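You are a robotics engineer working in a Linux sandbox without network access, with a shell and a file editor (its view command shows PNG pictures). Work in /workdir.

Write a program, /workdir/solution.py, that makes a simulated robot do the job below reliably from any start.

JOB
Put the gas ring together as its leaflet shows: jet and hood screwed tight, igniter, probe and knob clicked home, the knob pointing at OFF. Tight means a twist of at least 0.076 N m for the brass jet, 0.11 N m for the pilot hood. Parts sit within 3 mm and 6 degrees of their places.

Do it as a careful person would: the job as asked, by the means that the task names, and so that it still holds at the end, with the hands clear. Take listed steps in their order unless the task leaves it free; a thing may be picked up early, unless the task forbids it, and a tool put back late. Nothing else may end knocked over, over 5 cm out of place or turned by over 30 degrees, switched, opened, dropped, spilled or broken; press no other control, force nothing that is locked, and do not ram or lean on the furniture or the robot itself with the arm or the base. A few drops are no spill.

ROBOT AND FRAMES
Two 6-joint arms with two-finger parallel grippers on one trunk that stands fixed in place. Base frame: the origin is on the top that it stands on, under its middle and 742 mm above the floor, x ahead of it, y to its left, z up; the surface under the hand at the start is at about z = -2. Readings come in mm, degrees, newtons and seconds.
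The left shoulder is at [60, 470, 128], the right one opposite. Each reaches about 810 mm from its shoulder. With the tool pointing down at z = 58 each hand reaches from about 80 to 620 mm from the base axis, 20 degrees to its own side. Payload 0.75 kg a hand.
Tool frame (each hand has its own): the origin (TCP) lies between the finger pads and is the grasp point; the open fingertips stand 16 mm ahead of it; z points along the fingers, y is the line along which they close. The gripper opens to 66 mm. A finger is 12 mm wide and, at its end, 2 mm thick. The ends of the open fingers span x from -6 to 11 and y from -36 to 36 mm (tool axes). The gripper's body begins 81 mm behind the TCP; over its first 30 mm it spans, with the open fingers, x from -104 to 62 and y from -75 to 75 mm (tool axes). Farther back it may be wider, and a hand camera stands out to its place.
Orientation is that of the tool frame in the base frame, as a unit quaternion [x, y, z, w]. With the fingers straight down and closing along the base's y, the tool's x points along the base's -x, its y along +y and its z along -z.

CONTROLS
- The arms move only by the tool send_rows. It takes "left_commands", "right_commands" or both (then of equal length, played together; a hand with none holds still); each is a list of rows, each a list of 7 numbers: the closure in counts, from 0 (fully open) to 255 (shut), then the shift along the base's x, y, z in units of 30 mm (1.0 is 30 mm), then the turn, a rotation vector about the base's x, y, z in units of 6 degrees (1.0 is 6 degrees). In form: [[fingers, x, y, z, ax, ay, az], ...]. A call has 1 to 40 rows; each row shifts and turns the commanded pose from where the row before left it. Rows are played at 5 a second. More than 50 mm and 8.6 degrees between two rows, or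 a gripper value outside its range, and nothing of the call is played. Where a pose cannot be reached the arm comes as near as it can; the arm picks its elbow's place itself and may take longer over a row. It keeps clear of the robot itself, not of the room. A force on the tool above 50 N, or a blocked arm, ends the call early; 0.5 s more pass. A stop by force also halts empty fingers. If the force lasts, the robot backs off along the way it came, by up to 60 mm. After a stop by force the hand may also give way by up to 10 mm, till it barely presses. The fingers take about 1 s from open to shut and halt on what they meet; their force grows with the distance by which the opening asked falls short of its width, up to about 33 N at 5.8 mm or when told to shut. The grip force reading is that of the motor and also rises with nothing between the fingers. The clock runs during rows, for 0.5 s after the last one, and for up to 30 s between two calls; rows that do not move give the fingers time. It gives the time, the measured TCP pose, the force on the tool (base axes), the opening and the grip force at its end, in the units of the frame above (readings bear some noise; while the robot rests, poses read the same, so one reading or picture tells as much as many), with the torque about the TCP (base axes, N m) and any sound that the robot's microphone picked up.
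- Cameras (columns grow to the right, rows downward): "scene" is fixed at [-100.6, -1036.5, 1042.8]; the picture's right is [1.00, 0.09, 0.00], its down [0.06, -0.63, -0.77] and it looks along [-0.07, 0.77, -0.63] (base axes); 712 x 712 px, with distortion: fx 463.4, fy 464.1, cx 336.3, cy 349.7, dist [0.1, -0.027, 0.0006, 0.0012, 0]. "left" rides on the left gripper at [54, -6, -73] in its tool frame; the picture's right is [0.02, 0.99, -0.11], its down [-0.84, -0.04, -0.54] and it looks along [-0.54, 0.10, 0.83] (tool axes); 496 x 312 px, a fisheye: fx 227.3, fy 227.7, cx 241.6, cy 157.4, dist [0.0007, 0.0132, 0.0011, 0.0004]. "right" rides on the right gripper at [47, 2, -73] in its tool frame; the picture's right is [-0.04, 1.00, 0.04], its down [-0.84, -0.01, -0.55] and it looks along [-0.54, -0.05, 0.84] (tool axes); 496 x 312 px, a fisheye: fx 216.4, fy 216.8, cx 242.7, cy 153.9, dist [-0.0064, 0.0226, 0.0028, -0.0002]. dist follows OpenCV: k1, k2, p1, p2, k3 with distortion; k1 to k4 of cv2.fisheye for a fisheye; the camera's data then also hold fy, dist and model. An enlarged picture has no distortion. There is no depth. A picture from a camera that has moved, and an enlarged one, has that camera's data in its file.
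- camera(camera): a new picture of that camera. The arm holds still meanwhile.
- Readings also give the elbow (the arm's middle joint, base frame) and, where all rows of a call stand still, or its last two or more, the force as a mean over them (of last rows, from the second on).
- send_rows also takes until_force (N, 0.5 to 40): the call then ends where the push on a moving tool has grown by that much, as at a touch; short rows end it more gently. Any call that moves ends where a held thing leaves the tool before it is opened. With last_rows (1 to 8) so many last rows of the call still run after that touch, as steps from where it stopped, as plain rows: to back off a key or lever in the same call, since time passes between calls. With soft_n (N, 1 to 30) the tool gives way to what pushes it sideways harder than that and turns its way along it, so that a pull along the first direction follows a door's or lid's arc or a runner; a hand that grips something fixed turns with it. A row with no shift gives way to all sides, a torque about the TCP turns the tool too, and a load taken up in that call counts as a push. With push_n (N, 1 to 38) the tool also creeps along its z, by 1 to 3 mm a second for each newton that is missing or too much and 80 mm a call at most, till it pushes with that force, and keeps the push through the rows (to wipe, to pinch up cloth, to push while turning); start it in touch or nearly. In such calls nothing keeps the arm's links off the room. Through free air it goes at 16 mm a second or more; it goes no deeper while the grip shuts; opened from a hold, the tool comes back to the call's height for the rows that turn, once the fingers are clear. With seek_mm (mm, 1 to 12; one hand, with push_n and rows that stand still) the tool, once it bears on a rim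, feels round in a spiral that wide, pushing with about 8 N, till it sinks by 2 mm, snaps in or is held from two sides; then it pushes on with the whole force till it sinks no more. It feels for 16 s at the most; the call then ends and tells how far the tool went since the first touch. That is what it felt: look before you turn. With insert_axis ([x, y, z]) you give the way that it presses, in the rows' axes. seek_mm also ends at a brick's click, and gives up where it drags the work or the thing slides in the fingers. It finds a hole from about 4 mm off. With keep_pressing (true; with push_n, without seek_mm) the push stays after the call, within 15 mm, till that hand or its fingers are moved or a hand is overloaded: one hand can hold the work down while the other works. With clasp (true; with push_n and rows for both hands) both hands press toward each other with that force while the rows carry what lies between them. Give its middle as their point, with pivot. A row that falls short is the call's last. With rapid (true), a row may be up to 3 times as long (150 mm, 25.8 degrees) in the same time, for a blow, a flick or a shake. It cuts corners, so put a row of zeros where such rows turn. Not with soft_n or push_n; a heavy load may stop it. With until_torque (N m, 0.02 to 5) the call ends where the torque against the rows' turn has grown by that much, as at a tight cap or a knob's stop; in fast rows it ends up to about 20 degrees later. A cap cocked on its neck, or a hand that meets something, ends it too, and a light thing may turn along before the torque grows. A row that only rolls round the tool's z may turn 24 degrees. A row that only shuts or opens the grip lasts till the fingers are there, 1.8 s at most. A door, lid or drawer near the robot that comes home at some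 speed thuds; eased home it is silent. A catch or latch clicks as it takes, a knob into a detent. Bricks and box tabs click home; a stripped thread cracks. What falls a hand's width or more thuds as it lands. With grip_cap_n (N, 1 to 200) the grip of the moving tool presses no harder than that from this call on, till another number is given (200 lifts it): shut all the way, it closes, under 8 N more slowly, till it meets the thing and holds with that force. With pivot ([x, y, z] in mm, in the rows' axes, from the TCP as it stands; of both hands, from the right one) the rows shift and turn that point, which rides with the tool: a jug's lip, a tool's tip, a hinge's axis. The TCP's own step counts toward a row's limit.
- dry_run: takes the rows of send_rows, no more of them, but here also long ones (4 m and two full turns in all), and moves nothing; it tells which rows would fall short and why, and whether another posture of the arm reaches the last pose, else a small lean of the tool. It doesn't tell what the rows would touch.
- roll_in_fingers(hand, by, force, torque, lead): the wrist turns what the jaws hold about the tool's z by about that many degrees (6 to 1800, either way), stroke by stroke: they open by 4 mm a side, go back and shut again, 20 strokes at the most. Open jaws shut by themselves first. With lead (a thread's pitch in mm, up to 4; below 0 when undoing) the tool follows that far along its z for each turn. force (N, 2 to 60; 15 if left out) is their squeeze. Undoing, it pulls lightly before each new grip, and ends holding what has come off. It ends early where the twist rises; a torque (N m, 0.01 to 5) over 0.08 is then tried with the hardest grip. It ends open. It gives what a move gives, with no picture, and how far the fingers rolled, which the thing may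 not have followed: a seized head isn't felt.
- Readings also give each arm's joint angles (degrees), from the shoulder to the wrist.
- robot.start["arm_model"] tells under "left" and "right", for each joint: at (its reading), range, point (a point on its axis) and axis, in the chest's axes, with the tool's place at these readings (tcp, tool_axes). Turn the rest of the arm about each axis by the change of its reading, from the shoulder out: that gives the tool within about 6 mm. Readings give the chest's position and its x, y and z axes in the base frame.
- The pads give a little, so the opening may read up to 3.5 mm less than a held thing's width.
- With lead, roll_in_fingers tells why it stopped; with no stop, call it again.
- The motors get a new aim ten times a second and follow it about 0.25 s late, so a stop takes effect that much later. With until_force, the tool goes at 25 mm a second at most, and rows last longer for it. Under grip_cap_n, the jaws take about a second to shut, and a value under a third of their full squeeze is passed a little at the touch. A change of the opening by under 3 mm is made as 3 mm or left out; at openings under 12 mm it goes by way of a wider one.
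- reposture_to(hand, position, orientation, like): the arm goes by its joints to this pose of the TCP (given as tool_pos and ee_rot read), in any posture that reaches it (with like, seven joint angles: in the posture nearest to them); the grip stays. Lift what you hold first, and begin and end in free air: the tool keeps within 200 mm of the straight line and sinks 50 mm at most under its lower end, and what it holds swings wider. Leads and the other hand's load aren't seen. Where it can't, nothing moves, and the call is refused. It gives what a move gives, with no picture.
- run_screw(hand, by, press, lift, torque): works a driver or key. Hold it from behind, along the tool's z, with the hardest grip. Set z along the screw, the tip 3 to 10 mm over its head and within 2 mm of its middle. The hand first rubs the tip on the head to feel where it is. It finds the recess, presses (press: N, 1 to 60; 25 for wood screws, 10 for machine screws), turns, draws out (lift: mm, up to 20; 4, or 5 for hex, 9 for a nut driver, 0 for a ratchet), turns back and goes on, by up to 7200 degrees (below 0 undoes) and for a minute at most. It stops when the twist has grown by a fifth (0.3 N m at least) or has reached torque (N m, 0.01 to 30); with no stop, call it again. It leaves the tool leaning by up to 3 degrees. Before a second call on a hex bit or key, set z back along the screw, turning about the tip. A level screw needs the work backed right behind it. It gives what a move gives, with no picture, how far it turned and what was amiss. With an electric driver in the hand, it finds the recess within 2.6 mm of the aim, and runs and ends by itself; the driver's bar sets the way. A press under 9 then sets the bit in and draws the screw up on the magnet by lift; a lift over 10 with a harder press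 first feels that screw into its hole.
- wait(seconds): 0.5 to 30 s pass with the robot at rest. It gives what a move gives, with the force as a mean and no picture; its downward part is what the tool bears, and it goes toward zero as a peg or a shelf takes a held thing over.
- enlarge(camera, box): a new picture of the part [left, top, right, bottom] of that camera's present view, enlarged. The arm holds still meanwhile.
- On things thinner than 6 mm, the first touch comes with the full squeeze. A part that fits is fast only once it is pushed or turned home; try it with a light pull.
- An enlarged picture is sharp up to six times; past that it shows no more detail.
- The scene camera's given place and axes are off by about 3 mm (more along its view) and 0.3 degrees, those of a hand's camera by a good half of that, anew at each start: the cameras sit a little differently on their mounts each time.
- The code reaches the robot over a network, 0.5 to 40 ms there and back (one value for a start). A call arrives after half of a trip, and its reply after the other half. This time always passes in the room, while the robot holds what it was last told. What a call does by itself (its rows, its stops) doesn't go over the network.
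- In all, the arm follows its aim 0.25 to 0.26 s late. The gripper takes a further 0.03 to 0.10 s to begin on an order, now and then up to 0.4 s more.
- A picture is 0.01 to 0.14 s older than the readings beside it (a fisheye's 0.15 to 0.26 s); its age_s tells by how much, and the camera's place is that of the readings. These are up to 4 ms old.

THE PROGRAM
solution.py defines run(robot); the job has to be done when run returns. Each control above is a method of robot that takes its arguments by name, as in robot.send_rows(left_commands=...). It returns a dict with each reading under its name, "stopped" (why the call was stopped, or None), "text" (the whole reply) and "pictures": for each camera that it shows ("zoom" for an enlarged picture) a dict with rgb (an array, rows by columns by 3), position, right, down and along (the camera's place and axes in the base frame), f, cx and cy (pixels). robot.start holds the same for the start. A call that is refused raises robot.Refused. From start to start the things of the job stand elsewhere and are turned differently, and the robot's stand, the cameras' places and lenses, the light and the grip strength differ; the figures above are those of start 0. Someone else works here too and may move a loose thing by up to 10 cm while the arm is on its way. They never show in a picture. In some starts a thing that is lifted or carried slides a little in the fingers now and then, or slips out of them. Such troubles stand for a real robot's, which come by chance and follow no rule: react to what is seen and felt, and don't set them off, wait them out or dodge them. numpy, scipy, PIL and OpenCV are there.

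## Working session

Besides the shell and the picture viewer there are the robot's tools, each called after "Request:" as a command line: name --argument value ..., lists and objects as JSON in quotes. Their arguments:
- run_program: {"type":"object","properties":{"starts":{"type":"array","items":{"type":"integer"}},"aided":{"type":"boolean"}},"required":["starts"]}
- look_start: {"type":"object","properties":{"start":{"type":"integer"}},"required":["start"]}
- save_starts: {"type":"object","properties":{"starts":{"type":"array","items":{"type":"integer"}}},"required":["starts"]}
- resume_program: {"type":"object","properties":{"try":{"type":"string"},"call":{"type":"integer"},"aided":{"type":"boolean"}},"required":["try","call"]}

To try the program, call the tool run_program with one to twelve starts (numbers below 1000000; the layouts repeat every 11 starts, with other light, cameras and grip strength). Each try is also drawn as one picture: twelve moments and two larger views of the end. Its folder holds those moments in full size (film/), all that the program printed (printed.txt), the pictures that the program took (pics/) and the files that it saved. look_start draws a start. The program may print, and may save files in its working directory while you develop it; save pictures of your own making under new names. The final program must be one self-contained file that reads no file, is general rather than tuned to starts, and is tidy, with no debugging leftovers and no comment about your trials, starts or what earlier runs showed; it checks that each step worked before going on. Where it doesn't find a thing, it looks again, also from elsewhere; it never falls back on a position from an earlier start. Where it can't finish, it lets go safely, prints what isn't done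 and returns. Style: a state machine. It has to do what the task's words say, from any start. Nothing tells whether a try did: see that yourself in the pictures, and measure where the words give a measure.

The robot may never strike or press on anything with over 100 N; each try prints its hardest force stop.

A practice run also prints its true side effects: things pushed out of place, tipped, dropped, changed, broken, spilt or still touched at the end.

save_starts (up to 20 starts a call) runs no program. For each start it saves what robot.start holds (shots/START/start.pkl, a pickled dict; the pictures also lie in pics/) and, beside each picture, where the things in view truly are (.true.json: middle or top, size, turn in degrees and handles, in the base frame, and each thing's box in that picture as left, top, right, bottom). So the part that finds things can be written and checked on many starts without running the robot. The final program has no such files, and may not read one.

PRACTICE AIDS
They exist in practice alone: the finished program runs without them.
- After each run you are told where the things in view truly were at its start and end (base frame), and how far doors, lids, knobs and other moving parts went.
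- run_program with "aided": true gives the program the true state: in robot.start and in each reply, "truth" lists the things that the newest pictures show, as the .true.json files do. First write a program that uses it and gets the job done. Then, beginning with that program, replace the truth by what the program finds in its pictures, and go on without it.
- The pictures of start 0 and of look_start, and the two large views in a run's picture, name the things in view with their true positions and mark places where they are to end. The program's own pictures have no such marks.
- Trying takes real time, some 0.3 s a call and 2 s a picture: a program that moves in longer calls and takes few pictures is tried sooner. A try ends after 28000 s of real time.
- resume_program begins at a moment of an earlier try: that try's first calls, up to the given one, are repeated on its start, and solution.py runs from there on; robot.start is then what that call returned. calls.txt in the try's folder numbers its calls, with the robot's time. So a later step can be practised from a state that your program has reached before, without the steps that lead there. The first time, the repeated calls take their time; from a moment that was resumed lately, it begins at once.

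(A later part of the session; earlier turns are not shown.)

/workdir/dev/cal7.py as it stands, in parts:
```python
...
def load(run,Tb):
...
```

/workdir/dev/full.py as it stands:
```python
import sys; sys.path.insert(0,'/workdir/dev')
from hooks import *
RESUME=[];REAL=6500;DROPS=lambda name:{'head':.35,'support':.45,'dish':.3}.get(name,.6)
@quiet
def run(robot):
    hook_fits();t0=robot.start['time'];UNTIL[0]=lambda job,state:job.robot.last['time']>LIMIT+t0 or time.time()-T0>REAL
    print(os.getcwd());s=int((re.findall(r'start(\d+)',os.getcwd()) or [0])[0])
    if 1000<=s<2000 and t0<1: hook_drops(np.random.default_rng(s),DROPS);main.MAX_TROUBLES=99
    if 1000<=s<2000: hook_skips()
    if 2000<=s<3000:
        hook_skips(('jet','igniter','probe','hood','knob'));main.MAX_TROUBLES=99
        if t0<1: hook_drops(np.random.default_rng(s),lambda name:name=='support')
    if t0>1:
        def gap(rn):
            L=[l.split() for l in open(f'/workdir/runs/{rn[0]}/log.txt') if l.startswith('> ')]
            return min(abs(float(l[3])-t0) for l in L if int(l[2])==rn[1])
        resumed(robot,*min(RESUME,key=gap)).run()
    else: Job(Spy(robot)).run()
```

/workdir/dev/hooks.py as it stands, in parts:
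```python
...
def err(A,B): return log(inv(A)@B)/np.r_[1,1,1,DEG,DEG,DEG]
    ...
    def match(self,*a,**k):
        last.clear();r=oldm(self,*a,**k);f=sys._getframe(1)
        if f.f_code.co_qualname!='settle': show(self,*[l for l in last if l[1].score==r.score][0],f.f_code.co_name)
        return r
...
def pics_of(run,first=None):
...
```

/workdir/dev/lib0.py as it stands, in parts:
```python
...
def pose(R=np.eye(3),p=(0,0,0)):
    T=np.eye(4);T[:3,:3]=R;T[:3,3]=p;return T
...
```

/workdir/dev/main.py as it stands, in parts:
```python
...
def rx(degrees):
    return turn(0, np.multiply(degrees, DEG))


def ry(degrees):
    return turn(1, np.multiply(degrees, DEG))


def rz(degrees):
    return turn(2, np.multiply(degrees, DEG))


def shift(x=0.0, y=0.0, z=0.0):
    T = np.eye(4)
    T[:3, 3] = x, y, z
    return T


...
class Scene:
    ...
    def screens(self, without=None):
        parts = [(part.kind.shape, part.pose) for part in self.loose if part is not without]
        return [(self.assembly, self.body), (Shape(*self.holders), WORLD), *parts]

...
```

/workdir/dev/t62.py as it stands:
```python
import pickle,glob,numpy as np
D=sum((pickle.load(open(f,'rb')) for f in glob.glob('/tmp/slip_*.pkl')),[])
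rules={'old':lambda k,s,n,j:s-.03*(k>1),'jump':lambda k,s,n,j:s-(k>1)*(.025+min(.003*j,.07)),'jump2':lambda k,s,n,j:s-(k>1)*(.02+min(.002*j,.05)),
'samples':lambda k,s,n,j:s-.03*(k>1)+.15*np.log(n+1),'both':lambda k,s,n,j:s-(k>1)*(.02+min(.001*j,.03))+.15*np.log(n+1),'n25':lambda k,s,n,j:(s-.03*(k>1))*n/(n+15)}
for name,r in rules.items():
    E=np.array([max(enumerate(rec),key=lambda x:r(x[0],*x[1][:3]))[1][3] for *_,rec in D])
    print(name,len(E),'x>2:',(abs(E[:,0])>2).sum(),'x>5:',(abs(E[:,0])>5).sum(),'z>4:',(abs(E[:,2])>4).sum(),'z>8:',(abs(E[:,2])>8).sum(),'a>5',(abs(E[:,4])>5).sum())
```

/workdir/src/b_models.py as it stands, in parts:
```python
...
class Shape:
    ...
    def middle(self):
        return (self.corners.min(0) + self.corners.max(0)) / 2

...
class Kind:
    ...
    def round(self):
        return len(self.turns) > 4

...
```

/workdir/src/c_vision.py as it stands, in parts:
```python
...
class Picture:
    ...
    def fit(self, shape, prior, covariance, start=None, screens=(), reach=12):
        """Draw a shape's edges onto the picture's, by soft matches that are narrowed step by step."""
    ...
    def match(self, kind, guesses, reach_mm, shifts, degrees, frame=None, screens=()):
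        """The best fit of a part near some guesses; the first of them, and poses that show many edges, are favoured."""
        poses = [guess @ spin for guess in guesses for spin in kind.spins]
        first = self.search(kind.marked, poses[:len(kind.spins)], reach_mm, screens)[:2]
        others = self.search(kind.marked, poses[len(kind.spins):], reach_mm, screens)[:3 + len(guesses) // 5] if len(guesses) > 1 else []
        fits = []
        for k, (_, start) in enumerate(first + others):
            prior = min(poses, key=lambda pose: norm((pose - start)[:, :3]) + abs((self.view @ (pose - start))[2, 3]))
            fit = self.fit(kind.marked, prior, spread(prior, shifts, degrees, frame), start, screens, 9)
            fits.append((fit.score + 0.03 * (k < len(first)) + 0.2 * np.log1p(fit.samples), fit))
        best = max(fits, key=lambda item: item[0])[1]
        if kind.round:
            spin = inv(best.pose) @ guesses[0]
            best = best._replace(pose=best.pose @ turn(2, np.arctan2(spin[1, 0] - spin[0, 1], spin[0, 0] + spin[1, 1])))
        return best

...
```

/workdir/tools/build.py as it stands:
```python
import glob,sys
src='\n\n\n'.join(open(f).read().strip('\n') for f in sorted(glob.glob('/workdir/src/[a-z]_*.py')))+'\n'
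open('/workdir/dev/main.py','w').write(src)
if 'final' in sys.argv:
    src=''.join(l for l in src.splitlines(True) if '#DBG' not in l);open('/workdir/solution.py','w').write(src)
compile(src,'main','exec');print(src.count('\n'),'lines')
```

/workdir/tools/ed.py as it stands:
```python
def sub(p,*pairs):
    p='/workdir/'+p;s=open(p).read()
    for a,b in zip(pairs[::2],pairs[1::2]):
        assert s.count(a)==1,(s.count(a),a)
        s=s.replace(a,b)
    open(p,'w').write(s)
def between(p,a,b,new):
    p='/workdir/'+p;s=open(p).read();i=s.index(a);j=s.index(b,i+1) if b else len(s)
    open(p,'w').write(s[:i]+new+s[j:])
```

View /workdir/pics/m.png

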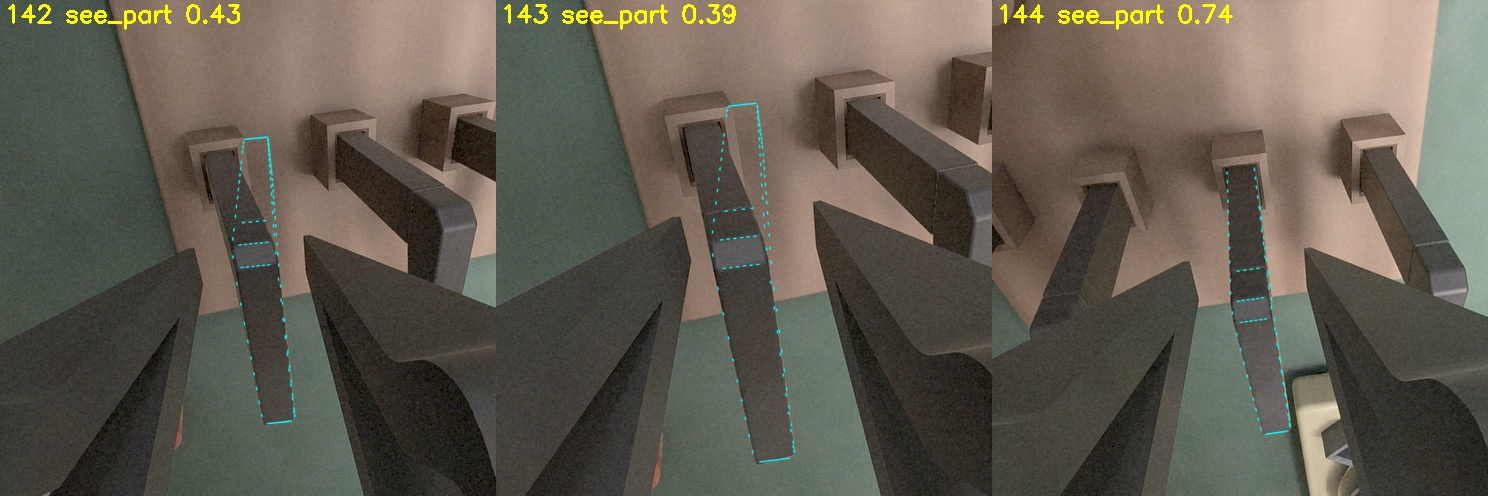

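```bash
cd /workdir; grep -nE 'found support|settled support' runs/042_start70/log.txt | cut -c1-150 | sed 's/#[0-9]*//g' | head; cd dev; cat > t65.py <<'E'
from hooks import *
for run in sys.argv[1:]:
  last=None
  for n,state,job,p in pics_of(run):
    if job.part is None or job.part.kind.name!='support' or state!='approach' or job is last: continue
    last=job;part=job.part;k=part.kind;r=[];middle=shift(*part.middle)
    for turns in(rz([0,-5,5,-10,10]),np.array([*rz([0,-5,5,-10,10]),*rx([-7,7]),*ry([-7,7])])):
        f=p.match(k,middle@turns@inv(middle)@part.pose,20,(20,20,2) if part.seat is None else (.8,.8,2),(2.5,2.5,6),screens=job.scene.screens(part))
        r+=[round(f.score,2),err(part.pose,f.pose).round(1)]
    print(run[-2:],n,part.pose[2,:3],*r,flush=True)
E
timeout 500 python3 t65.py 042_start70 042_start67 042_start73
```

```text
11:   found support 0.59 [ 372.04 -112.25   45.9 ] [ 0.04 -0.    1.  ] False
12:   found support 0.56 [ 320.87 -107.8    48.91] [ 0.01 -0.04  1.  ] False
54:   found support 0.63 [277.06 -93.45  46.07] [ 0.03 -0.    1.  ] False
55:   found support 0.48 [543.55 -14.5   47.75] [-0.04 -0.01  1.  ] False
89:   found support 1.59 [ 419.4  -118.81   52.95] [0.05 0.   1.  ] True
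91:   settled support 0.58 [ 410.81 -119.02   47.11] [-0.01 -0.19  0.98] 7.5
92:   found support 0.58 [ 410.81 -119.02   47.11] [-0.01 -0.19  0.98] False
511:   found support 0.65 [ 417.81 -123.59   46.59] [0.02 0.01 1.  ] False
70 1320 [-0.01 -0.19  0.98] 0.43 [ 3.  -0.4  0.3  0.5 -1.5 -0.6] 0.75 [ 3.9 15.4  2.4 10.9 -1.9 -0.6]
70 1350 [ 0.01 -0.04  1.  ] 0.74 [-3.3  3.6 -0.7  2.9 -1.5  0.1] 0.66 [ 2.2  3.5  3.1  3.  -7.2  0.2]
70 1420 [0. 0. 1.] 0.7 [-0.1 -0.3  1.8 -0.2 -1.7 -0.1] 0.7 [-0.1 -0.3  1.8 -0.2 -1.7 -0.1]
70 1495 [ 0.03 -0.    1.  ] 0.78 [ 6.3 -1.   3.3  0.5 -3.2  0. ] 0.78 [ 6.3 -1.   3.3  0.5 -3.2  0. ]
70 1619 [ 0.04 -0.    1.  ] 0.76 [ 1.5 -2.   0.3  0.6  0.2 -0.5] 0.76 [ 1.5 -2.   0.3  0.6  0.2 -0.5]
70 1704 [0.02 0.01 1.  ] 0.68 [ 0.8 -1.8  0.3 -0.1 -1.  -0.5] 0.68 [ 0.8 -1.8  0.3 -0.1 -1.  -0.5]
67 1350 [-0.    0.01  1.  ] 0.75 [ 3.9 -5.8  2.  -2.3 -1.  -0.6] 0.75 [ 3.9 -5.8  2.  -2.3 -1.  -0.6]
67 1450 [0.04 0.02 1.  ] 0.71 [  1.3 -12.9   2.   -4.1   0.2   0.2] 0.71 [  1.3 -12.9   2.   -4.1   0.2   0.2]
67 1454 [ 0.04 -0.05  1.  ] 0.74 [-0.6 -1.3 -0.3 -0.9  0.3 -0. ] 0.71 [-0.7  5.1 -0.3  3.1  0.3  0.2]
67 1546 [ 0.04 -0.03  1.  ] 0.77 [ -1.8 -13.4  -2.1   1.    0.8  -0.2] 0.77 [ -1.8 -13.4  -2.1   1.    0.8  -0.2]
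67 1550 [ 0.02 -0.02  1.  ] 0.78 [ 1.   0.3  0.2  0.3 -0.6 -0.1] 0.78 [  0.7 -10.5   0.6  -6.5  -0.4  -0.1]
67 1623 [0.04 0.   1.  ] 0.48 [-3.5 -4.1  0.2  1.8 -0.5 -4.7] 0.48 [-3.5 -4.1  0.2  1.8 -0.5 -4.7]
67 1652 [ 0.04 -0.03  1.  ] 0.63 [-2.2  1.6  1.4  0.4  1.1  0.9] 0.63 [-2.2  1.6  1.4  0.4  1.1  0.9]
73 1189 [0.01 0.03 1.  ] 0.74 [ 2.7 -2.3  2.8 -1.7 -1.2  0.3] 0.74 [ 2.7 -2.3  2.8 -1.7 -1.2  0.3]
73 1266 [0. 0. 1.] 0.74 [ 1.  -0.2  0.5 -0.1 -1.6  0.2] 0.74 [ 1.  -0.2  0.5 -0.1 -1.6  0.2]
73 1343 [-0.01  0.    1.  ] 0.7 [ 5.9 -2.2  4.3 -0.3 -3.  -0.9] 0.7 [ 5.9 -2.2  4.3 -0.3 -3.  -0.9]
73 1408 [0. 0. 1.] 0.65 [ 0.1  0.4  0.9 -0.4  0.9  1. ] 0.65 [ 0.1  0.4  0.9 -0.4  0.9  1. ]
73 1477 [ 0.01 -0.01  1.  ] 0.69 [ 8.5 -1.6  5.   0.1 -4.  -0.3] 0.69 [ 8.5 -1.6  5.   0.1 -4.  -0.3]
73 1481 [ 0.08 -0.    1.  ] 0.68 [-0.9 -0.3 -0.2 -0.2 -0.1  0.1] 0.68 [-0.9 -0.3 -0.2 -0.2 -0.1  0.1]
73 1666 [ 0.04 -0.    1.  ] 0.72 [ 1.8 -2.   1.6 -0.  -1.6 -0.3] 0.72 [ 1.8 -2.   1.6 -0.  -1.6 -0.3]
73 1714 [0.1 0.  1. ] 0.71 [ 0.6 -1.5  0.1 -0.9  0.7  0.3] 0.71 [ 0.6 -1.5  0.1 -0.9  0.7  0.3]
73 1834 [ 0.89 -0.01  0.46] 0.75 [-0.1 -0.3 -0.1  0.1 -0.1 -0.3] 0.75 [-0.1 -0.3 -0.1  0.1 -0.1 -0.3]
73 1915 [0.83 0.05 0.55] 0.58 [  6.3  17.9 -11.6   4.5  -0.7   1.4] 0.58 [  6.3  17.9 -11.6   4.5  -0.7   1.4]
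73 1919 [0.84 0.07 0.54] 0.33 [ -7.7 -24.6  16.1  -5.8  -1.1  -4.6] 0.28 [  1.1 -20.3  -8.3  -1.7   4.9  -6.9]
73 1970 [-0.12  0.95  0.29] 0.78 [ 0.4  0.1  0.7  1.3 -0.4 -0.1] 0.79 [ 0.4  0.8  0.6  1.6 -0.4  0.3]
73 2062 [-0.01  1.    0.  ] 0.75 [-0.3  1.3 -1.   0.3  0.   0.9] 0.75 [-0.3  1.3 -1.   0.3  0.   0.9]
```

```bash
cd /workdir/dev; python3 - <<'E'
import pickle,glob,numpy as np
np.set_printoptions(precision=1,suppress=True)
D=sum((pickle.load(open(f,'rb')) for f in glob.glob('/tmp/held_*.pkl')),[])
rules={'old':lambda k,s,n,j:s-.03*(k>1),'jump':lambda k,s,n,j:s-(k>1)*(.025+min(.003*j,.07)),'jump2':lambda k,s,n,j:s-(k>1)*(.02+min(.002*j,.05)),
'clip':lambda k,s,n,j:s-(k>1)*np.clip(.005*j,.03,.09),
'samples':lambda k,s,n,j:s-.03*(k>1)+.2*np.log(n+1)}
J=lambda e:np.hypot(e[2],abs(e[0])+abs(e[4])*.85)
for name,r in rules.items():
    print(name)
    for run,n,st,F in D:
        s,m,e=max(enumerate(F),key=lambda x:r(x[0],x[1][0],x[1][1],J(x[1][2])))[1]
        if abs(e[2])>4 or abs(e[4])>5: print('  ',run[-2:],n,st,round(s,2),m,e[[0,2,4]])
E
sed -i "s/^rules={/rules={'clip':lambda k,s,n,j:s-(k>1)*np.clip(.005*j,.03,.09),/" t62.py; python3 t62.py
```

```text
old
   73 1517 seat 0.71 32 [-2.5 19.3 13.8]
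   73 1744 lift 0.75 37 [-7.  19.3 28.2]
   73 1994 carry 0.72 63 [ 0.3  2.  42. ]
   67 1687 lift 0.72 99 [ 1.4 -1.8  6.8]
jump
   73 1517 seat 0.69 50 [-2.2  4.4 -1.2]
   73 1994 carry 0.72 63 [ 0.3  2.  42. ]
   67 1687 lift 0.72 99 [ 1.4 -1.8  6.8]
jump2
   73 1517 seat 0.69 50 [-2.2  4.4 -1.2]
   73 1994 carry 0.72 63 [ 0.3  2.  42. ]
   67 1687 lift 0.72 99 [ 1.4 -1.8  6.8]
clip
   73 1517 seat 0.69 50 [-2.2  4.4 -1.2]
   73 1994 carry 0.72 63 [ 0.3  2.  42. ]
   67 1687 lift 0.72 99 [ 1.4 -1.8  6.8]
samples
   73 1517 seat 0.69 50 [-2.2  4.4 -1.2]
   73 1994 carry 0.72 63 [ 0.3  2.  42. ]
   67 1687 lift 0.72 99 [ 1.4 -1.8  6.8]
   71 1643 seat 0.65 72 [-1.9 -2.6 -6.6]
clip 96 x>2: 2 x>5: 0 z>4: 0 z>8: 0 a>5 0
old 96 x>2: 1 x>5: 0 z>4: 0 z>8: 0 a>5 0
jump 96 x>2: 3 x>5: 0 z>4: 0 z>8: 0 a>5 0
jump2 96 x>2: 2 x>5: 0 z>4: 0 z>8: 0 a>5 0
samples 96 x>2: 1 x>5: 0 z>4: 0 z>8: 0 a>5 0
both 96 x>2: 2 x>5: 0 z>4: 0 z>8: 0 a>5 0
n25 96 x>2: 2 x>5: 0 z>4: 0 z>8: 0 a>5 0
```

```bash
cd /workdir; python3 - <<'E'
import sys;sys.path.insert(0,'tools')
from ed import *
sub('src/c_vision.py','''        """The best fit of a part near some guesses; the first of them, and poses that show many edges, are favoured."""''','''        """The best fit of a part near some guesses; the farther one is from the first, the more clearly it must win."""''',
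'fits.append((fit.score + 0.03 * (k < len(first)) + 0.2 * np.log1p(fit.samples), fit))',
'''doubt = 0 if k < len(first) else np.clip(0.005 * norm((prior - guesses[0])[:3, 3]), 0.03, 0.09)
            fits.append((fit.score - doubt, fit))''')
E
python3 tools/build.py; (cat dev/full.py; echo "LIMIT=5000;REAL=7000") > solution.py; df -h /workdir | tail -1; du -sh runs; free -m
```

```text
2397 lines
/dev/vda        252G   21G   61G  26% /
20G	runs
               total        used        free      shared  buff/cache   available
Mem:            3983         389        1086          13        2773        3593
Swap:              0           0           0
```

Request:
run_program --starts '[74,75,76,77,78,79,80,81,82,83]'

```text
start 74: the program ran to its end; ended at 1950 s after 1873 calls; force stops 0; side effects: none; picture: runs/043_start74/film.png
truly, at the start (base frame, mm): gas ring body middle [231.0, 63.0, 20.0], turned -178.0 degrees; air collar middle [552.0, 465.0, 12.0], turned 19.0 degrees; burner dish middle [253.0, 372.0, 4.0], turned -88.0 degrees; burner cross middle [446.0, 357.0, 14.0], turned -82.0 degrees; burner head middle [148.0, -99.0, 1.0], turned -82.0 degrees; burner head middle [425.0, 175.0, 1.0], turned -69.0 degrees; burner head middle [538.0, -157.0, 1.0], turned -70.0 degrees; burner head middle [497.0, 260.0, 1.0], turned 97.0 degrees; pan support middle [284.0, -171.0, 45.0], turned -83.0 degrees; pan support middle [333.0, -165.0, 45.0], turned -83.0 degrees; pan support middle [381.0, -159.0, 45.0], turned -83.0 degrees; pan support middle [429.0, -153.0, 45.0], turned -83.0 degrees; brass jet middle [188.0, -101.0, 0.0], turned -174.0 degrees; pilot hood middle [408.0, -12.0, -1.0], turned -152.0 degrees; spark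 igniter middle [329.0, -252.0, 30.0], turned -83.0 degrees; flame probe middle [406.0, -242.0, 30.0], turned -83.0 degrees
truly, at the end (base frame, mm): gas ring body middle [231.0, 63.0, 20.0], turned -178.0 degrees; air collar middle [265.0, 72.0, 50.0], turned 90.0 degrees; burner dish middle [265.0, 71.0, 37.0], turned -94.0 degrees; burner cross middle [265.0, 72.0, 83.0], turned -89.0 degrees; burner head middle [305.0, 72.0, 91.0], turned -101.0 degrees; burner head middle [264.0, 111.0, 91.0], turned -178.0 degrees; burner head middle [266.0, 32.0, 91.0], turned -41.0 degrees; burner head middle [226.0, 70.0, 91.0], turned 4.0 degrees; pan support middle [321.0, 131.0, 70.0], turned 47.0 degrees; pan support middle [324.0, 16.0, 70.0], turned -43.0 degrees; pan support middle [210.0, 13.0, 70.0], turned -133.0 degrees; pan support middle [205.0, 128.0, 71.0], turned 136.0 degrees; brass jet middle [265.0, 72.0, 49.0], turned 18.0 degrees; pilot hood middle [265.0, 72.0, 105.0], turned 122.0 degrees; spark igniter middle [287.0, 95.0, 61.0], turned -126.0 degrees; flame probe middle [242.0, 94.0, 61.0], turned -53.0 degrees
> finish 1872 1939.3 3433
The gas ring is assembled.

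start 75: the program ran to its end; ended at 1818 s after 1740 calls; force stops 0; side effects: none; picture: runs/043_start75/film.png
truly, at the start (base frame, mm): gas ring body middle [241.0, 151.0, 23.0], turned -175.0 degrees; air collar middle [183.0, 349.0, 15.0], turned -82.0 degrees; burner dish middle [327.0, 363.0, 7.0], turned 17.0 degrees; burner cross middle [486.0, 438.0, 18.0], turned 111.0 degrees; burner head middle [594.0, 433.0, 5.0], turned -86.0 degrees; burner head middle [195.0, -152.0, 5.0], turned 118.0 degrees; burner head middle [460.0, 332.0, 5.0], turned 81.0 degrees; burner head middle [345.0, -34.0, 5.0], turned -95.0 degrees; pan support middle [305.0, -130.0, 48.0], turned -87.0 degrees; pan support middle [353.0, -127.0, 48.0], turned -87.0 degrees; pan support middle [401.0, -124.0, 48.0], turned -87.0 degrees; pan support middle [449.0, -122.0, 48.0], turned -87.0 degrees; brass jet middle [164.0, -11.0, 3.0], turned 1.0 degrees; pilot hood middle [433.0, 153.0, 3.0], turned 126.0 degrees; spark igniter middle [405.0, -202.0, 31.0], turned 88.0 degrees; flame probe middle [352.0, -185.0, 31.0], turned 29.0 degrees
truly, at the end (base frame, mm): gas ring body middle [239.0, 153.0, 23.0], turned -175.0 degrees; air collar middle [271.0, 165.0, 53.0], turned 95.0 degrees; burner dish middle [271.0, 164.0, 40.0], turned -7.0 degrees; burner cross middle [271.0, 165.0, 84.0], turned 95.0 degrees; burner head middle [233.0, 162.0, 93.0], turned -91.0 degrees; burner head middle [275.0, 126.0, 93.0], turned 131.0 degrees; burner head middle [268.0, 204.0, 93.0], turned -13.0 degrees; burner head middle [310.0, 169.0, 93.0], turned -47.0 degrees; pan support middle [323.0, 226.0, 73.0], turned 50.0 degrees; pan support middle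 [209.0, 216.0, 73.0], turned 140.0 degrees; pan support middle [332.0, 113.0, 72.0], turned -40.0 degrees; pan support middle [220.0, 102.0, 73.0], turned -130.0 degrees; brass jet middle [271.0, 164.0, 51.0], turned 123.0 degrees; pilot hood middle [271.0, 165.0, 106.0], turned 16.0 degrees; spark igniter middle [292.0, 189.0, 63.0], turned -41.0 degrees; flame probe middle [247.0, 185.0, 64.0], turned 21.0 degrees
> finish 1739 1806.2 3299
The gas ring is assembled.

start 76: the program ran to its end; ended at 1830 s after 1793 calls; force stops 0; side effects: none; picture: runs/043_start76/film.png
truly, at the start (base frame, mm): gas ring body middle [307.0, 137.0, 27.0], turned -83.0 degrees; air collar middle [419.0, 510.0, 18.0], turned -154.0 degrees; burner dish middle [269.0, 420.0, 10.0], turned -20.0 degrees; burner cross middle [438.0, 369.0, 21.0], turned -70.0 degrees; burner head middle [395.0, 447.0, 8.0], turned -82.0 degrees; burner head middle [473.0, 270.0, 8.0], turned -102.0 degrees; burner head middle [461.0, 190.0, 8.0], turned -112.0 degrees; burner head middle [505.0, 115.0, 8.0], turned -103.0 degrees; pan support middle [352.0, -82.0, 53.0], turned -88.0 degrees; pan support middle [402.0, -81.0, 53.0], turned -88.0 degrees; pan support middle [451.0, -79.0, 53.0], turned -88.0 degrees; pan support middle [501.0, -77.0, 53.0], turned -88.0 degrees; brass jet middle [122.0, 42.0, 6.0], turned 51.0 degrees; pilot hood middle [179.0, -296.0, 6.0], turned 77.0 degrees; spark igniter middle [452.0, -155.0, 35.0], turned -48.0 degrees; flame probe middle [382.0, -146.0, 35.0], turned -131.0 degrees
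truly, at the end (base frame, mm): gas ring body middle [307.0, 137.0, 27.0], turned -83.0 degrees; air collar middle [295.0, 171.0, 58.0], turned 6.0 degrees; burner dish middle [295.0, 170.0, 44.0], turned -23.0 degrees; burner cross middle [295.0, 171.0, 91.0], turned -83.0 degrees; burner head middle [255.0, 165.0, 99.0], turned -72.0 degrees; burner head middle [300.0, 130.0, 99.0], turned 155.0 degrees; burner head middle [290.0, 211.0, 99.0], turned -104.0 degrees; burner head middle [335.0, 176.0, 99.0], turned -86.0 degrees; pan support middle [345.0, 236.0, 78.0], turned 52.0 degrees; pan support middle [360.0, 120.0, 78.0], turned -38.0 degrees; pan support middle [243.0, 105.0, 79.0], turned -128.0 degrees; pan support middle [229.0, 222.0, 78.0], turned 142.0 degrees; brass jet middle [295.0, 171.0, 56.0], turned 133.0 degrees; pilot hood middle [295.0, 171.0, 113.0], turned -15.0 degrees; spark igniter middle [269.0, 191.0, 69.0], turned -86.0 degrees; flame probe middle [274.0, 145.0, 69.0], turned -168.0 degrees
> finish 1792 1819.7 3346
The gas ring is assembled.

start 77: the program ran to its end; ended at 1803 s after 1790 calls; force stops 0; side effects: none; picture: runs/043_start77/film.png
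truly, at the start (base frame, mm): gas ring body middle [250.0, 175.0, 25.0], turned -174.0 degrees; air collar middle [467.0, 501.0, 17.0], turned -120.0 degrees; burner dish middle [293.0, 440.0, 10.0], turned 9.0 degrees; burner cross middle [438.0, 374.0, 20.0], turned -86.0 degrees; burner head middle [425.0, 232.0, 7.0], turned 129.0 degrees; burner head middle [564.0, 435.0, 7.0], turned 26.0 degrees; burner head middle [127.0, -34.0, 7.0], turned -96.0 degrees; burner head middle [445.0, 92.0, 7.0], turned -91.0 degrees; pan support middle [343.0, -123.0, 49.0], turned -74.0 degrees; pan support middle [388.0, -110.0, 49.0], turned -74.0 degrees; pan support middle [433.0, -97.0, 49.0], turned -74.0 degrees; pan support middle [477.0, -84.0, 49.0], turned -74.0 degrees; brass jet middle [214.0, -37.0, 6.0], turned 117.0 degrees; pilot hood middle [456.0, 181.0, 5.0], turned -119.0 degrees; spark igniter middle [401.0, -210.0, 33.0], turned -13.0 degrees; flame probe middle [464.0, -195.0, 33.0], turned -4.0 degrees
truly, at the end (base frame, mm): gas ring body middle [250.0, 175.0, 25.0], turned -174.0 degrees; air collar middle [282.0, 187.0, 54.0], turned -176.0 degrees; burner dish middle [281.0, 187.0, 41.0], turned -59.0 degrees; burner cross middle [282.0, 187.0, 85.0], turned -84.0 degrees; burner head middle [244.0, 183.0, 93.0], turned 143.0 degrees; burner head middle [286.0, 149.0, 93.0], turned -163.0 degrees; burner head middle [320.0, 191.0, 93.0], turned -105.0 degrees; burner head middle [278.0, 224.0, 93.0], turned -164.0 degrees; pan support middle [221.0, 236.0, 74.0], turned 141.0 degrees; pan support middle [331.0, 247.0, 73.0], turned 51.0 degrees; pan support middle [342.0, 138.0, 73.0], turned -39.0 degrees; pan support middle [232.0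, 125.0, 74.0], turned -129.0 degrees; brass jet middle [282.0, 187.0, 52.0], turned -128.0 degrees; pilot hood middle [282.0, 187.0, 106.0], turned 68.0 degrees; spark igniter middle [301.0, 211.0, 65.0], turned -141.0 degrees; flame probe middle [258.0, 206.0, 65.0], turned -13.0 degrees
> finish 1789 1792.8 3201
The gas ring is assembled.

start 78: the program ran to its end; ended at 1695 s after 1665 calls; force stops 0; side effects: none; picture: runs/043_start78/film.png
truly, at the start (base frame, mm): gas ring body middle [115.0, 240.0, 20.0], turned 8.0 degrees; air collar middle [411.0, 596.0, 11.0], turned 152.0 degrees; burner dish middle [226.0, 563.0, 3.0], turned 110.0 degrees; burner cross middle [517.0, 574.0, 14.0], turned -82.0 degrees; burner head middle [442.0, 387.0, 1.0], turned 19.0 degrees; burner head middle [339.0, 244.0, 1.0], turned 8.0 degrees; burner head middle [256.0, -25.0, 1.0], turned -100.0 degrees; burner head middle [361.0, 310.0, 1.0], turned 82.0 degrees; pan support middle [333.0, 1.0, 45.0], turned -90.0 degrees; pan support middle [382.0, 1.0, 45.0], turned -90.0 degrees; pan support middle [431.0, 2.0, 45.0], turned -90.0 degrees; pan support middle [480.0, 2.0, 45.0], turned -90.0 degrees; brass jet middle [112.0, 16.0, -1.0], turned -18.0 degrees; pilot hood middle [389.0, 406.0, -1.0], turned -10.0 degrees; spark igniter middle [367.0, -85.0, 30.0], turned -90.0 degrees; flame probe middle [446.0, -85.0, 30.0], turned -90.0 degrees
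truly, at the end (base frame, mm): gas ring body middle [109.0, 241.0, 20.0], turned 8.0 degrees; air collar middle [77.0, 229.0, 51.0], turned -174.0 degrees; burner dish middle [77.0, 228.0, 37.0], turned 0.0 degrees; burner cross middle [77.0, 229.0, 83.0], turned -173.0 degrees; burner head middle [37.0, 224.0, 91.0], turned -89.0 degrees; burner head middle [71.0, 268.0, 91.0], turned -46.0 degrees; burner head middle [116.0, 234.0, 91.0], turned -42.0 degrees; burner head middle [81.0, 189.0, 91.0], turned -9.0 degrees; pan support middle [126.0, 293.0, 70.0], turned 53.0 degrees; pan support middle [12.0, 278.0, 70.0], turned 143.0 degrees; pan support middle [27.0, 164.0, 70.0], turned -127.0 degrees; pan support middle [142.0, 178.0, 71.0], turned -37.0 degrees; brass jet middle [76.0, 229.0, 49.0], turned -109.0 degrees; pilot hood middle [77.0, 229.0, 105.0], turned -109.0 degrees; spark igniter middle [57.0, 203.0, 61.0], turned -58.0 degrees; flame probe middle [102.0, 209.0, 61.0], turned -125.0 degrees
> finish 1664 1684.5 3027
The gas ring is assembled.

start 79: the program ran to its end; ended at 1749 s after 1738 calls; force stops 0; side effects: none; picture: runs/043_start79/film.png
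truly, at the start (base frame, mm): gas ring body middle [246.0, 96.0, 18.0], turned 87.0 degrees; air collar middle [240.0, 343.0, 9.0], turned 47.0 degrees; burner dish middle [302.0, 493.0, 2.0], turned 61.0 degrees; burner cross middle [506.0, 434.0, 12.0], turned 135.0 degrees; burner head middle [407.0, 153.0, -1.0], turned -64.0 degrees; burner head middle [432.0, 267.0, -1.0], turned 100.0 degrees; burner head middle [490.0, 278.0, -1.0], turned -155.0 degrees; burner head middle [494.0, 178.0, -1.0], turned -50.0 degrees; pan support middle [331.0, -142.0, 42.0], turned -90.0 degrees; pan support middle [378.0, -142.0, 42.0], turned -90.0 degrees; pan support middle [425.0, -141.0, 42.0], turned -90.0 degrees; pan support middle [472.0, -141.0, 42.0], turned -90.0 degrees; brass jet middle [204.0, -133.0, -2.0], turned 15.0 degrees; pilot hood middle [86.0, 33.0, -3.0], turned -137.0 degrees; spark igniter middle [364.0, -224.0, 27.0], turned -90.0 degrees; flame probe middle [443.0, -198.0, 25.0], turned 78.0 degrees
truly, at the end (base frame, mm): gas ring body middle [246.0, 96.0, 18.0], turned 87.0 degrees; air collar middle [252.0, 62.0, 47.0], turned -5.0 degrees; burner dish middle [252.0, 62.0, 34.0], turned -19.0 degrees; burner cross middle [252.0, 63.0, 78.0], turned -4.0 degrees; burner head middle [214.0, 65.0, 86.0], turned -80.0 degrees; burner head middle [250.0, 24.0, 86.0], turned -6.0 degrees; burner head middle [290.0, 60.0, 86.0], turned -21.0 degrees; burner head middle [254.0, 101.0, 86.0], turned -172.0 degrees; pan support middle [311.0, 114.0, 66.0], turned 42.0 degrees; pan support middle [200.0, 121.0, 66.0], turned 132.0 degrees; pan support middle [193.0, 9.0, 66.0], turned -139.0 degrees; pan support middle [304.0, 4.0, 66.0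], turned -48.0 degrees; brass jet middle [252.0, 62.0, 45.0], turned -170.0 degrees; pilot hood middle [252.0, 63.0, 99.0], turned 24.0 degrees; spark igniter middle [273.0, 39.0, 57.0], turned -30.0 degrees; flame probe middle [275.0, 83.0, 57.0], turned 66.0 degrees
> finish 1737 1736.6 3167
The gas ring is assembled.

start 80: the program ran to its end; ended at 1864 s after 1850 calls; force stops 0; side effects: none; picture: runs/043_start80/film.png
truly, at the start (base frame, mm): gas ring body middle [217.0, 177.0, 23.0], turned 84.0 degrees; air collar middle [483.0, 529.0, 14.0], turned 162.0 degrees; burner dish middle [254.0, 463.0, 6.0], turned 70.0 degrees; burner cross middle [447.0, 420.0, 17.0], turned -104.0 degrees; burner head middle [416.0, 243.0, 4.0], turned 58.0 degrees; burner head middle [473.0, 53.0, 4.0], turned 10.0 degrees; burner head middle [428.0, 325.0, 4.0], turned -95.0 degrees; pan support middle [291.0, -116.0, 47.0], turned 21.0 degrees; pan support middle [338.0, -85.0, 47.0], turned -80.0 degrees; pan support middle [386.0, -77.0, 47.0], turned -80.0 degrees; pan support middle [433.0, -69.0, 47.0], turned -80.0 degrees; brass jet middle [179.0, -31.0, 2.0], turned 47.0 degrees; pilot hood middle [375.0, 167.0, 2.0], turned 68.0 degrees; spark igniter middle [331.0, -157.0, 30.0], turned 19.0 degrees; flame probe middle [413.0, -143.0, 30.0], turned -142.0 degrees; gas knob middle [472.0, 165.0, 6.0], turned -69.0 degrees
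truly, at the end (base frame, mm): gas ring body middle [217.0, 177.0, 23.0], turned 84.0 degrees; air collar middle [222.0, 142.0, 52.0], turned 82.0 degrees; burner dish middle [222.0, 142.0, 39.0], turned 0.0 degrees; burner cross middle [222.0, 142.0, 84.0], turned 174.0 degrees; burner head middle [183.0, 146.0, 92.0], turned 21.0 degrees; burner head middle [226.0, 181.0, 92.0], turned 12.0 degrees; burner head middle [218.0, 104.0, 92.0], turned 94.0 degrees; burner head middle [261.0, 138.0, 92.0], turned 80.0 degrees; pan support middle [273.0, 80.0, 72.0], turned -51.0 degrees; pan support middle [159.0, 91.0, 72.0], turned -141.0 degrees; pan support middle [284.0, 192.0, 71.0], turned 39.0 degrees; pan support middle [172.0, 204.0, 71.0], turned 129.0 degrees; brass jet middle [222.0, 142.0, 50.0], turned -128.0 degrees; pilot hood middle [222.0, 142.0, 105.0], turned 18.0 degrees; spark igniter middle [242.0, 118.0, 63.0], turned 19.0 degrees; flame probe middle [247.0, 162.0, 63.0], turned -92.0 degrees
> finish 1848 1847.1 3330
The gas ring is assembled.

start 81: the program ran to its end; ended at 1762 s after 1735 calls; force stops 0; side effects: none; picture: runs/043_start81/film.png
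truly, at the start (base frame, mm): gas ring body middle [224.0, 129.0, 22.0], turned 169.0 degrees; air collar middle [520.0, 468.0, 14.0], turned -158.0 degrees; burner dish middle [256.0, 448.0, 6.0], turned 19.0 degrees; burner cross middle [426.0, 399.0, 17.0], turned -88.0 degrees; burner head middle [161.0, -172.0, 4.0], turned -19.0 degrees; burner head middle [438.0, 230.0, 4.0], turned -98.0 degrees; burner head middle [455.0, 162.0, 4.0], turned -74.0 degrees; burner head middle [466.0, 64.0, 4.0], turned -97.0 degrees; pan support middle [270.0, -82.0, 47.0], turned -93.0 degrees; pan support middle [318.0, -85.0, 47.0], turned -93.0 degrees; pan support middle [366.0, -87.0, 47.0], turned -93.0 degrees; pan support middle [414.0, -89.0, 47.0], turned -93.0 degrees; brass jet middle [166.0, -84.0, 2.0], turned -79.0 degrees; pilot hood middle [451.0, 304.0, 2.0], turned -42.0 degrees; spark igniter middle [300.0, -169.0, 32.0], turned -93.0 degrees; flame probe middle [368.0, -196.0, 30.0], turned 70.0 degrees
truly, at the end (base frame, mm): gas ring body middle [224.0, 129.0, 22.0], turned 169.0 degrees; air collar middle [259.0, 130.0, 52.0], turned 167.0 degrees; burner dish middle [260.0, 130.0, 39.0], turned -6.0 degrees; burner cross middle [259.0, 130.0, 84.0], turned -101.0 degrees; burner head middle [298.0, 123.0, 92.0], turned -120.0 degrees; burner head middle [267.0, 169.0, 92.0], turned 103.0 degrees; burner head middle [221.0, 138.0, 92.0], turned -115.0 degrees; burner head middle [252.0, 92.0, 92.0], turned -57.0 degrees; pan support middle [214.0, 198.0, 72.0], turned 124.0 degrees; pan support middle [326.0, 176.0, 72.0], turned 34.0 degrees; pan support middle [305.0, 63.0, 72.0], turned -56.0 degrees; pan support middle [191.0, 85.0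, 73.0], turned -146.0 degrees; brass jet middle [259.0, 131.0, 50.0], turned 96.0 degrees; pilot hood middle [259.0, 130.0, 106.0], turned -126.0 degrees; spark igniter middle [286.0, 149.0, 63.0], turned 113.0 degrees; flame probe middle [241.0, 157.0, 63.0], turned 49.0 degrees
> finish 1734 1751.1 3204
The gas ring is assembled.

start 82: the program ran to its end; ended at 1858 s after 1779 calls; force stops 0; side effects: none; picture: runs/043_start82/film.png
truly, at the start (base frame, mm): gas ring body middle [327.0, 125.0, 22.0], turned -85.0 degrees; air collar middle [437.0, 369.0, 14.0], turned 107.0 degrees; burner dish middle [234.0, 389.0, 6.0], turned -106.0 degrees; burner cross middle [545.0, 429.0, 17.0], turned 164.0 degrees; burner head middle [486.0, 235.0, 4.0], turned -164.0 degrees; burner head middle [143.0, -88.0, 4.0], turned 148.0 degrees; burner head middle [476.0, 78.0, 4.0], turned -73.0 degrees; burner head middle [226.0, -138.0, 4.0], turned -145.0 degrees; pan support middle [329.0, -121.0, 46.0], turned -97.0 degrees; pan support middle [375.0, -127.0, 46.0], turned -97.0 degrees; pan support middle [421.0, -133.0, 46.0], turned -97.0 degrees; pan support middle [466.0, -139.0, 46.0], turned -97.0 degrees; brass jet middle [184.0, 91.0, 3.0], turned 22.0 degrees; pilot hood middle [137.0, 1.0, 2.0], turned 98.0 degrees; spark igniter middle [369.0, -184.0, 29.0], turned 153.0 degrees; flame probe middle [419.0, -189.0, 29.0], turned 46.0 degrees
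truly, at the end (base frame, mm): gas ring body middle [327.0, 124.0, 22.0], turned -85.0 degrees; air collar middle [316.0, 155.0, 51.0], turned 6.0 degrees; burner dish middle [316.0, 155.0, 38.0], turned -96.0 degrees; burner cross middle [316.0, 155.0, 81.0], turned 95.0 degrees; burner head middle [319.0, 118.0, 89.0], turned 83.0 degrees; burner head middle [278.0, 152.0, 89.0], turned 149.0 degrees; burner head middle [313.0, 193.0, 89.0], turned -109.0 degrees; burner head middle [354.0, 159.0, 89.0], turned -96.0 degrees; pan support middle [376.0, 106.0, 70.0], turned -40.0 degrees; pan support middle [267.0, 96.0, 69.0], turned -130.0 degrees; pan support middle [256.0, 204.0, 70.0], turned 140.0 degrees; pan support middle [365.0, 214.0, 69.0], turned 50.0 degrees; brass jet middle [316.0, 155.0, 49.0], turned 70.0 degrees; pilot hood middle [316.0, 155.0, 102.0], turned 44.0 degrees; spark igniter middle [293.0, 175.0, 61.0], turned 111.0 degrees; flame probe middle [297.0, 131.0, 61.0], turned -5.0 degrees
> finish 1778 1847.1 3355
The gas ring is assembled.

start 83: the program ran to its end; ended at 1721 s after 1727 calls; force stops 0; side effects: none; picture: runs/043_start83/film.png
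truly, at the start (base frame, mm): gas ring body middle [318.0, 59.0, 26.0], turned -103.0 degrees; air collar middle [522.0, 411.0, 17.0], turned 34.0 degrees; burner dish middle [316.0, 347.0, 10.0], turned 170.0 degrees; burner cross middle [467.0, 280.0, 20.0], turned -96.0 degrees; burner head middle [499.0, 195.0, 7.0], turned 74.0 degrees; burner head middle [514.0, 146.0, 7.0], turned -84.0 degrees; burner head middle [503.0, -34.0, 7.0], turned 2.0 degrees; burner head middle [518.0, 36.0, 7.0], turned -76.0 degrees; pan support middle [302.0, -182.0, 50.0], turned -93.0 degrees; pan support middle [349.0, -185.0, 50.0], turned -93.0 degrees; pan support middle [396.0, -187.0, 50.0], turned -93.0 degrees; pan support middle [443.0, -189.0, 50.0], turned -93.0 degrees; brass jet middle [137.0, -43.0, 6.0], turned 33.0 degrees; pilot hood middle [212.0, -187.0, 5.0], turned 120.0 degrees; spark igniter middle [324.0, -289.0, 33.0], turned -66.0 degrees; flame probe middle [408.0, -250.0, 33.0], turned 156.0 degrees
truly, at the end (base frame, mm): gas ring body middle [318.0, 59.0, 26.0], turned -103.0 degrees; air collar middle [318.0, 93.0, 55.0], turned 167.0 degrees; burner dish middle [318.0, 92.0, 42.0], turned 158.0 degrees; burner cross middle [319.0, 93.0, 86.0], turned -103.0 degrees; burner head middle [280.0, 101.0, 94.0], turned -31.0 degrees; burner head middle [310.0, 55.0, 94.0], turned -18.0 degrees; burner head middle [356.0, 84.0, 94.0], turned -82.0 degrees; burner head middle [327.0, 130.0, 94.0], turned -134.0 degrees; pan support middle [251.0, 51.0, 74.0], turned -148.0 degrees; pan support middle [360.0, 26.0, 74.0], turned -58.0 degrees; pan support middle [384.0, 135.0, 74.0], turned 32.0 degrees; pan support middle [275.0, 160.0,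 75.0], turned 122.0 degrees; brass jet middle [318.0, 93.0, 53.0], turned -144.0 degrees; pilot hood middle [319.0, 93.0, 107.0], turned 44.0 degrees; spark igniter middle [301.0, 119.0, 65.0], turned -44.0 degrees; flame probe middle [291.0, 76.0, 66.0], turned 173.0 degrees
> finish 1726 1709.1 3063
The gas ring is assembled.
```

```bash
cd /workdir; cp -r src dev/src_043; for s in $(seq 74 83); do echo "== $s"; grep -E '^[a-z_]+: |^> (search|recover|repair)|CHECK knob|tight\?' runs/043_start$s/log.txt | cut -c1-110; grep -E '^ +\[[0-9]+ ' runs/043_start$s/log.txt | grep -v "heard: snap'" | cut -c1-150; done; tail -5 runs/043_start78/printed.txt; ls runs/043_start78 | grep -v -E 'fit|state'
```

```text
== 74
   tight? [0.15 0.18 0.08]
   tight? [0.18 0.16 0.15]
   tight? [0.21 0.21 0.17]
   tight? [0.52 0.49 0.51]
   CHECK knob [ 0.39  1.09  0.05 -0.21] [-0.01  0.01] [ 0.51 -0.04  0.36 -0.7 ]
== 75
   tight? [0.22 0.27 0.25]
> search 589 633.5 1455
   tight? [0.26 0.26 0.23]
   CHECK knob [ 0.1   0.91  0.25 -0.26] [-0.92  0.66] [ 0.23  0.38 -0.1   0.88]
== 76
   tight? [0.3  0.24 0.2 ]
   tight? [0.23 0.16 0.18]
   tight? [0.46 0.3  0.32]
   CHECK knob [0.1  0.12 0.21 0.02] [ 0.14 -0.59] [-0.28  0.07  0.25  0.35]
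== 77
   tight? [0.32 0.25 0.23]
   tight? [0.22 0.23 0.27]
   CHECK knob [ 0.06  0.21  0.12 -0.26] [ 0.18 -0.09] [ 1.01 -0.    0.7  -0.04]
== 78
   tight? [0.19 0.17 0.14]
   tight? [0.21 0.13 0.16]
   tight? [0.17 0.09 0.1 ]
fasten: the left arm was stopped: stopped in row 2 (left hand): the held thing left the tool; the commanded po
> recover 383 418.1 1155
> recover 392 430.5 1164
> search 400 450.2 1180
   tight? [0.23 0.15 0.17]
   tight? [0.25 0.24 0.24]
   CHECK knob [ 0.77  1.35  0.02 -1.25] [-0.44 -0.13] [-0.47 -0.22  0.31  0.32]
      [383 send_rows] ['stopped in row 2 (left hand): the held thing left the tool; the commanded pose is now the measured one']
== 79
   tight? [0.26 0.3  0.31]
   tight? [0.54 0.59 0.64]
   CHECK knob [ 0.42  0.77  0.23 -0.5 ] [-0.15 -0.17] [ 0.04 -0.26  0.07  0.06]
inspect: a support is not in its seat
== 80
   tight? [0.19 0.21 0.19]
   tight? [0.17 0.18 0.15]
   CHECK knob [ 0.38  0.79  0.09 -0.21] [-0.27 -0.12] [ 0.51 -0.59  0.23  0.4 ]
      [456 send_rows] ["right hand out of reach, approached as far as the arm can: row 1 (row 1: the arm can't take that pose from this posture; short
== 81
   tight? [0.17 0.16 0.16]
   tight? [0.26 0.24 0.23]
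   CHECK knob [ 0.4  -0.15  0.08 -0.91] [-0.41 -0.02] [-0.45 -0.01 -0.64  0.04]
== 82
   tight? [0.25 0.18 0.2 ]
   tight? [0.24 0.21 0.16]
   tight? [0.31 0.27 0.27]
   CHECK knob [0.41 0.78 0.89 0.54] [-0.32  0.1 ] [ 0.5  -0.32 -0.21  0.28]
== 83
   tight? [0.33 0.31 0.31]
   tight? [0.34 0.34 0.38]
   CHECK knob [ 0.17  0.29  0.08 -0.51] [0.01 0.12] [-0.13  0.65 -0.27  0.5 ]
> finish 1664 1684.5 3027
The gas ring is assembled.

calls.txt
film
film.png
log.txt
pics
printed.txt
rec.pkl
solution.py
stock146.pkl
stock422.pkl
stock87.pkl
```

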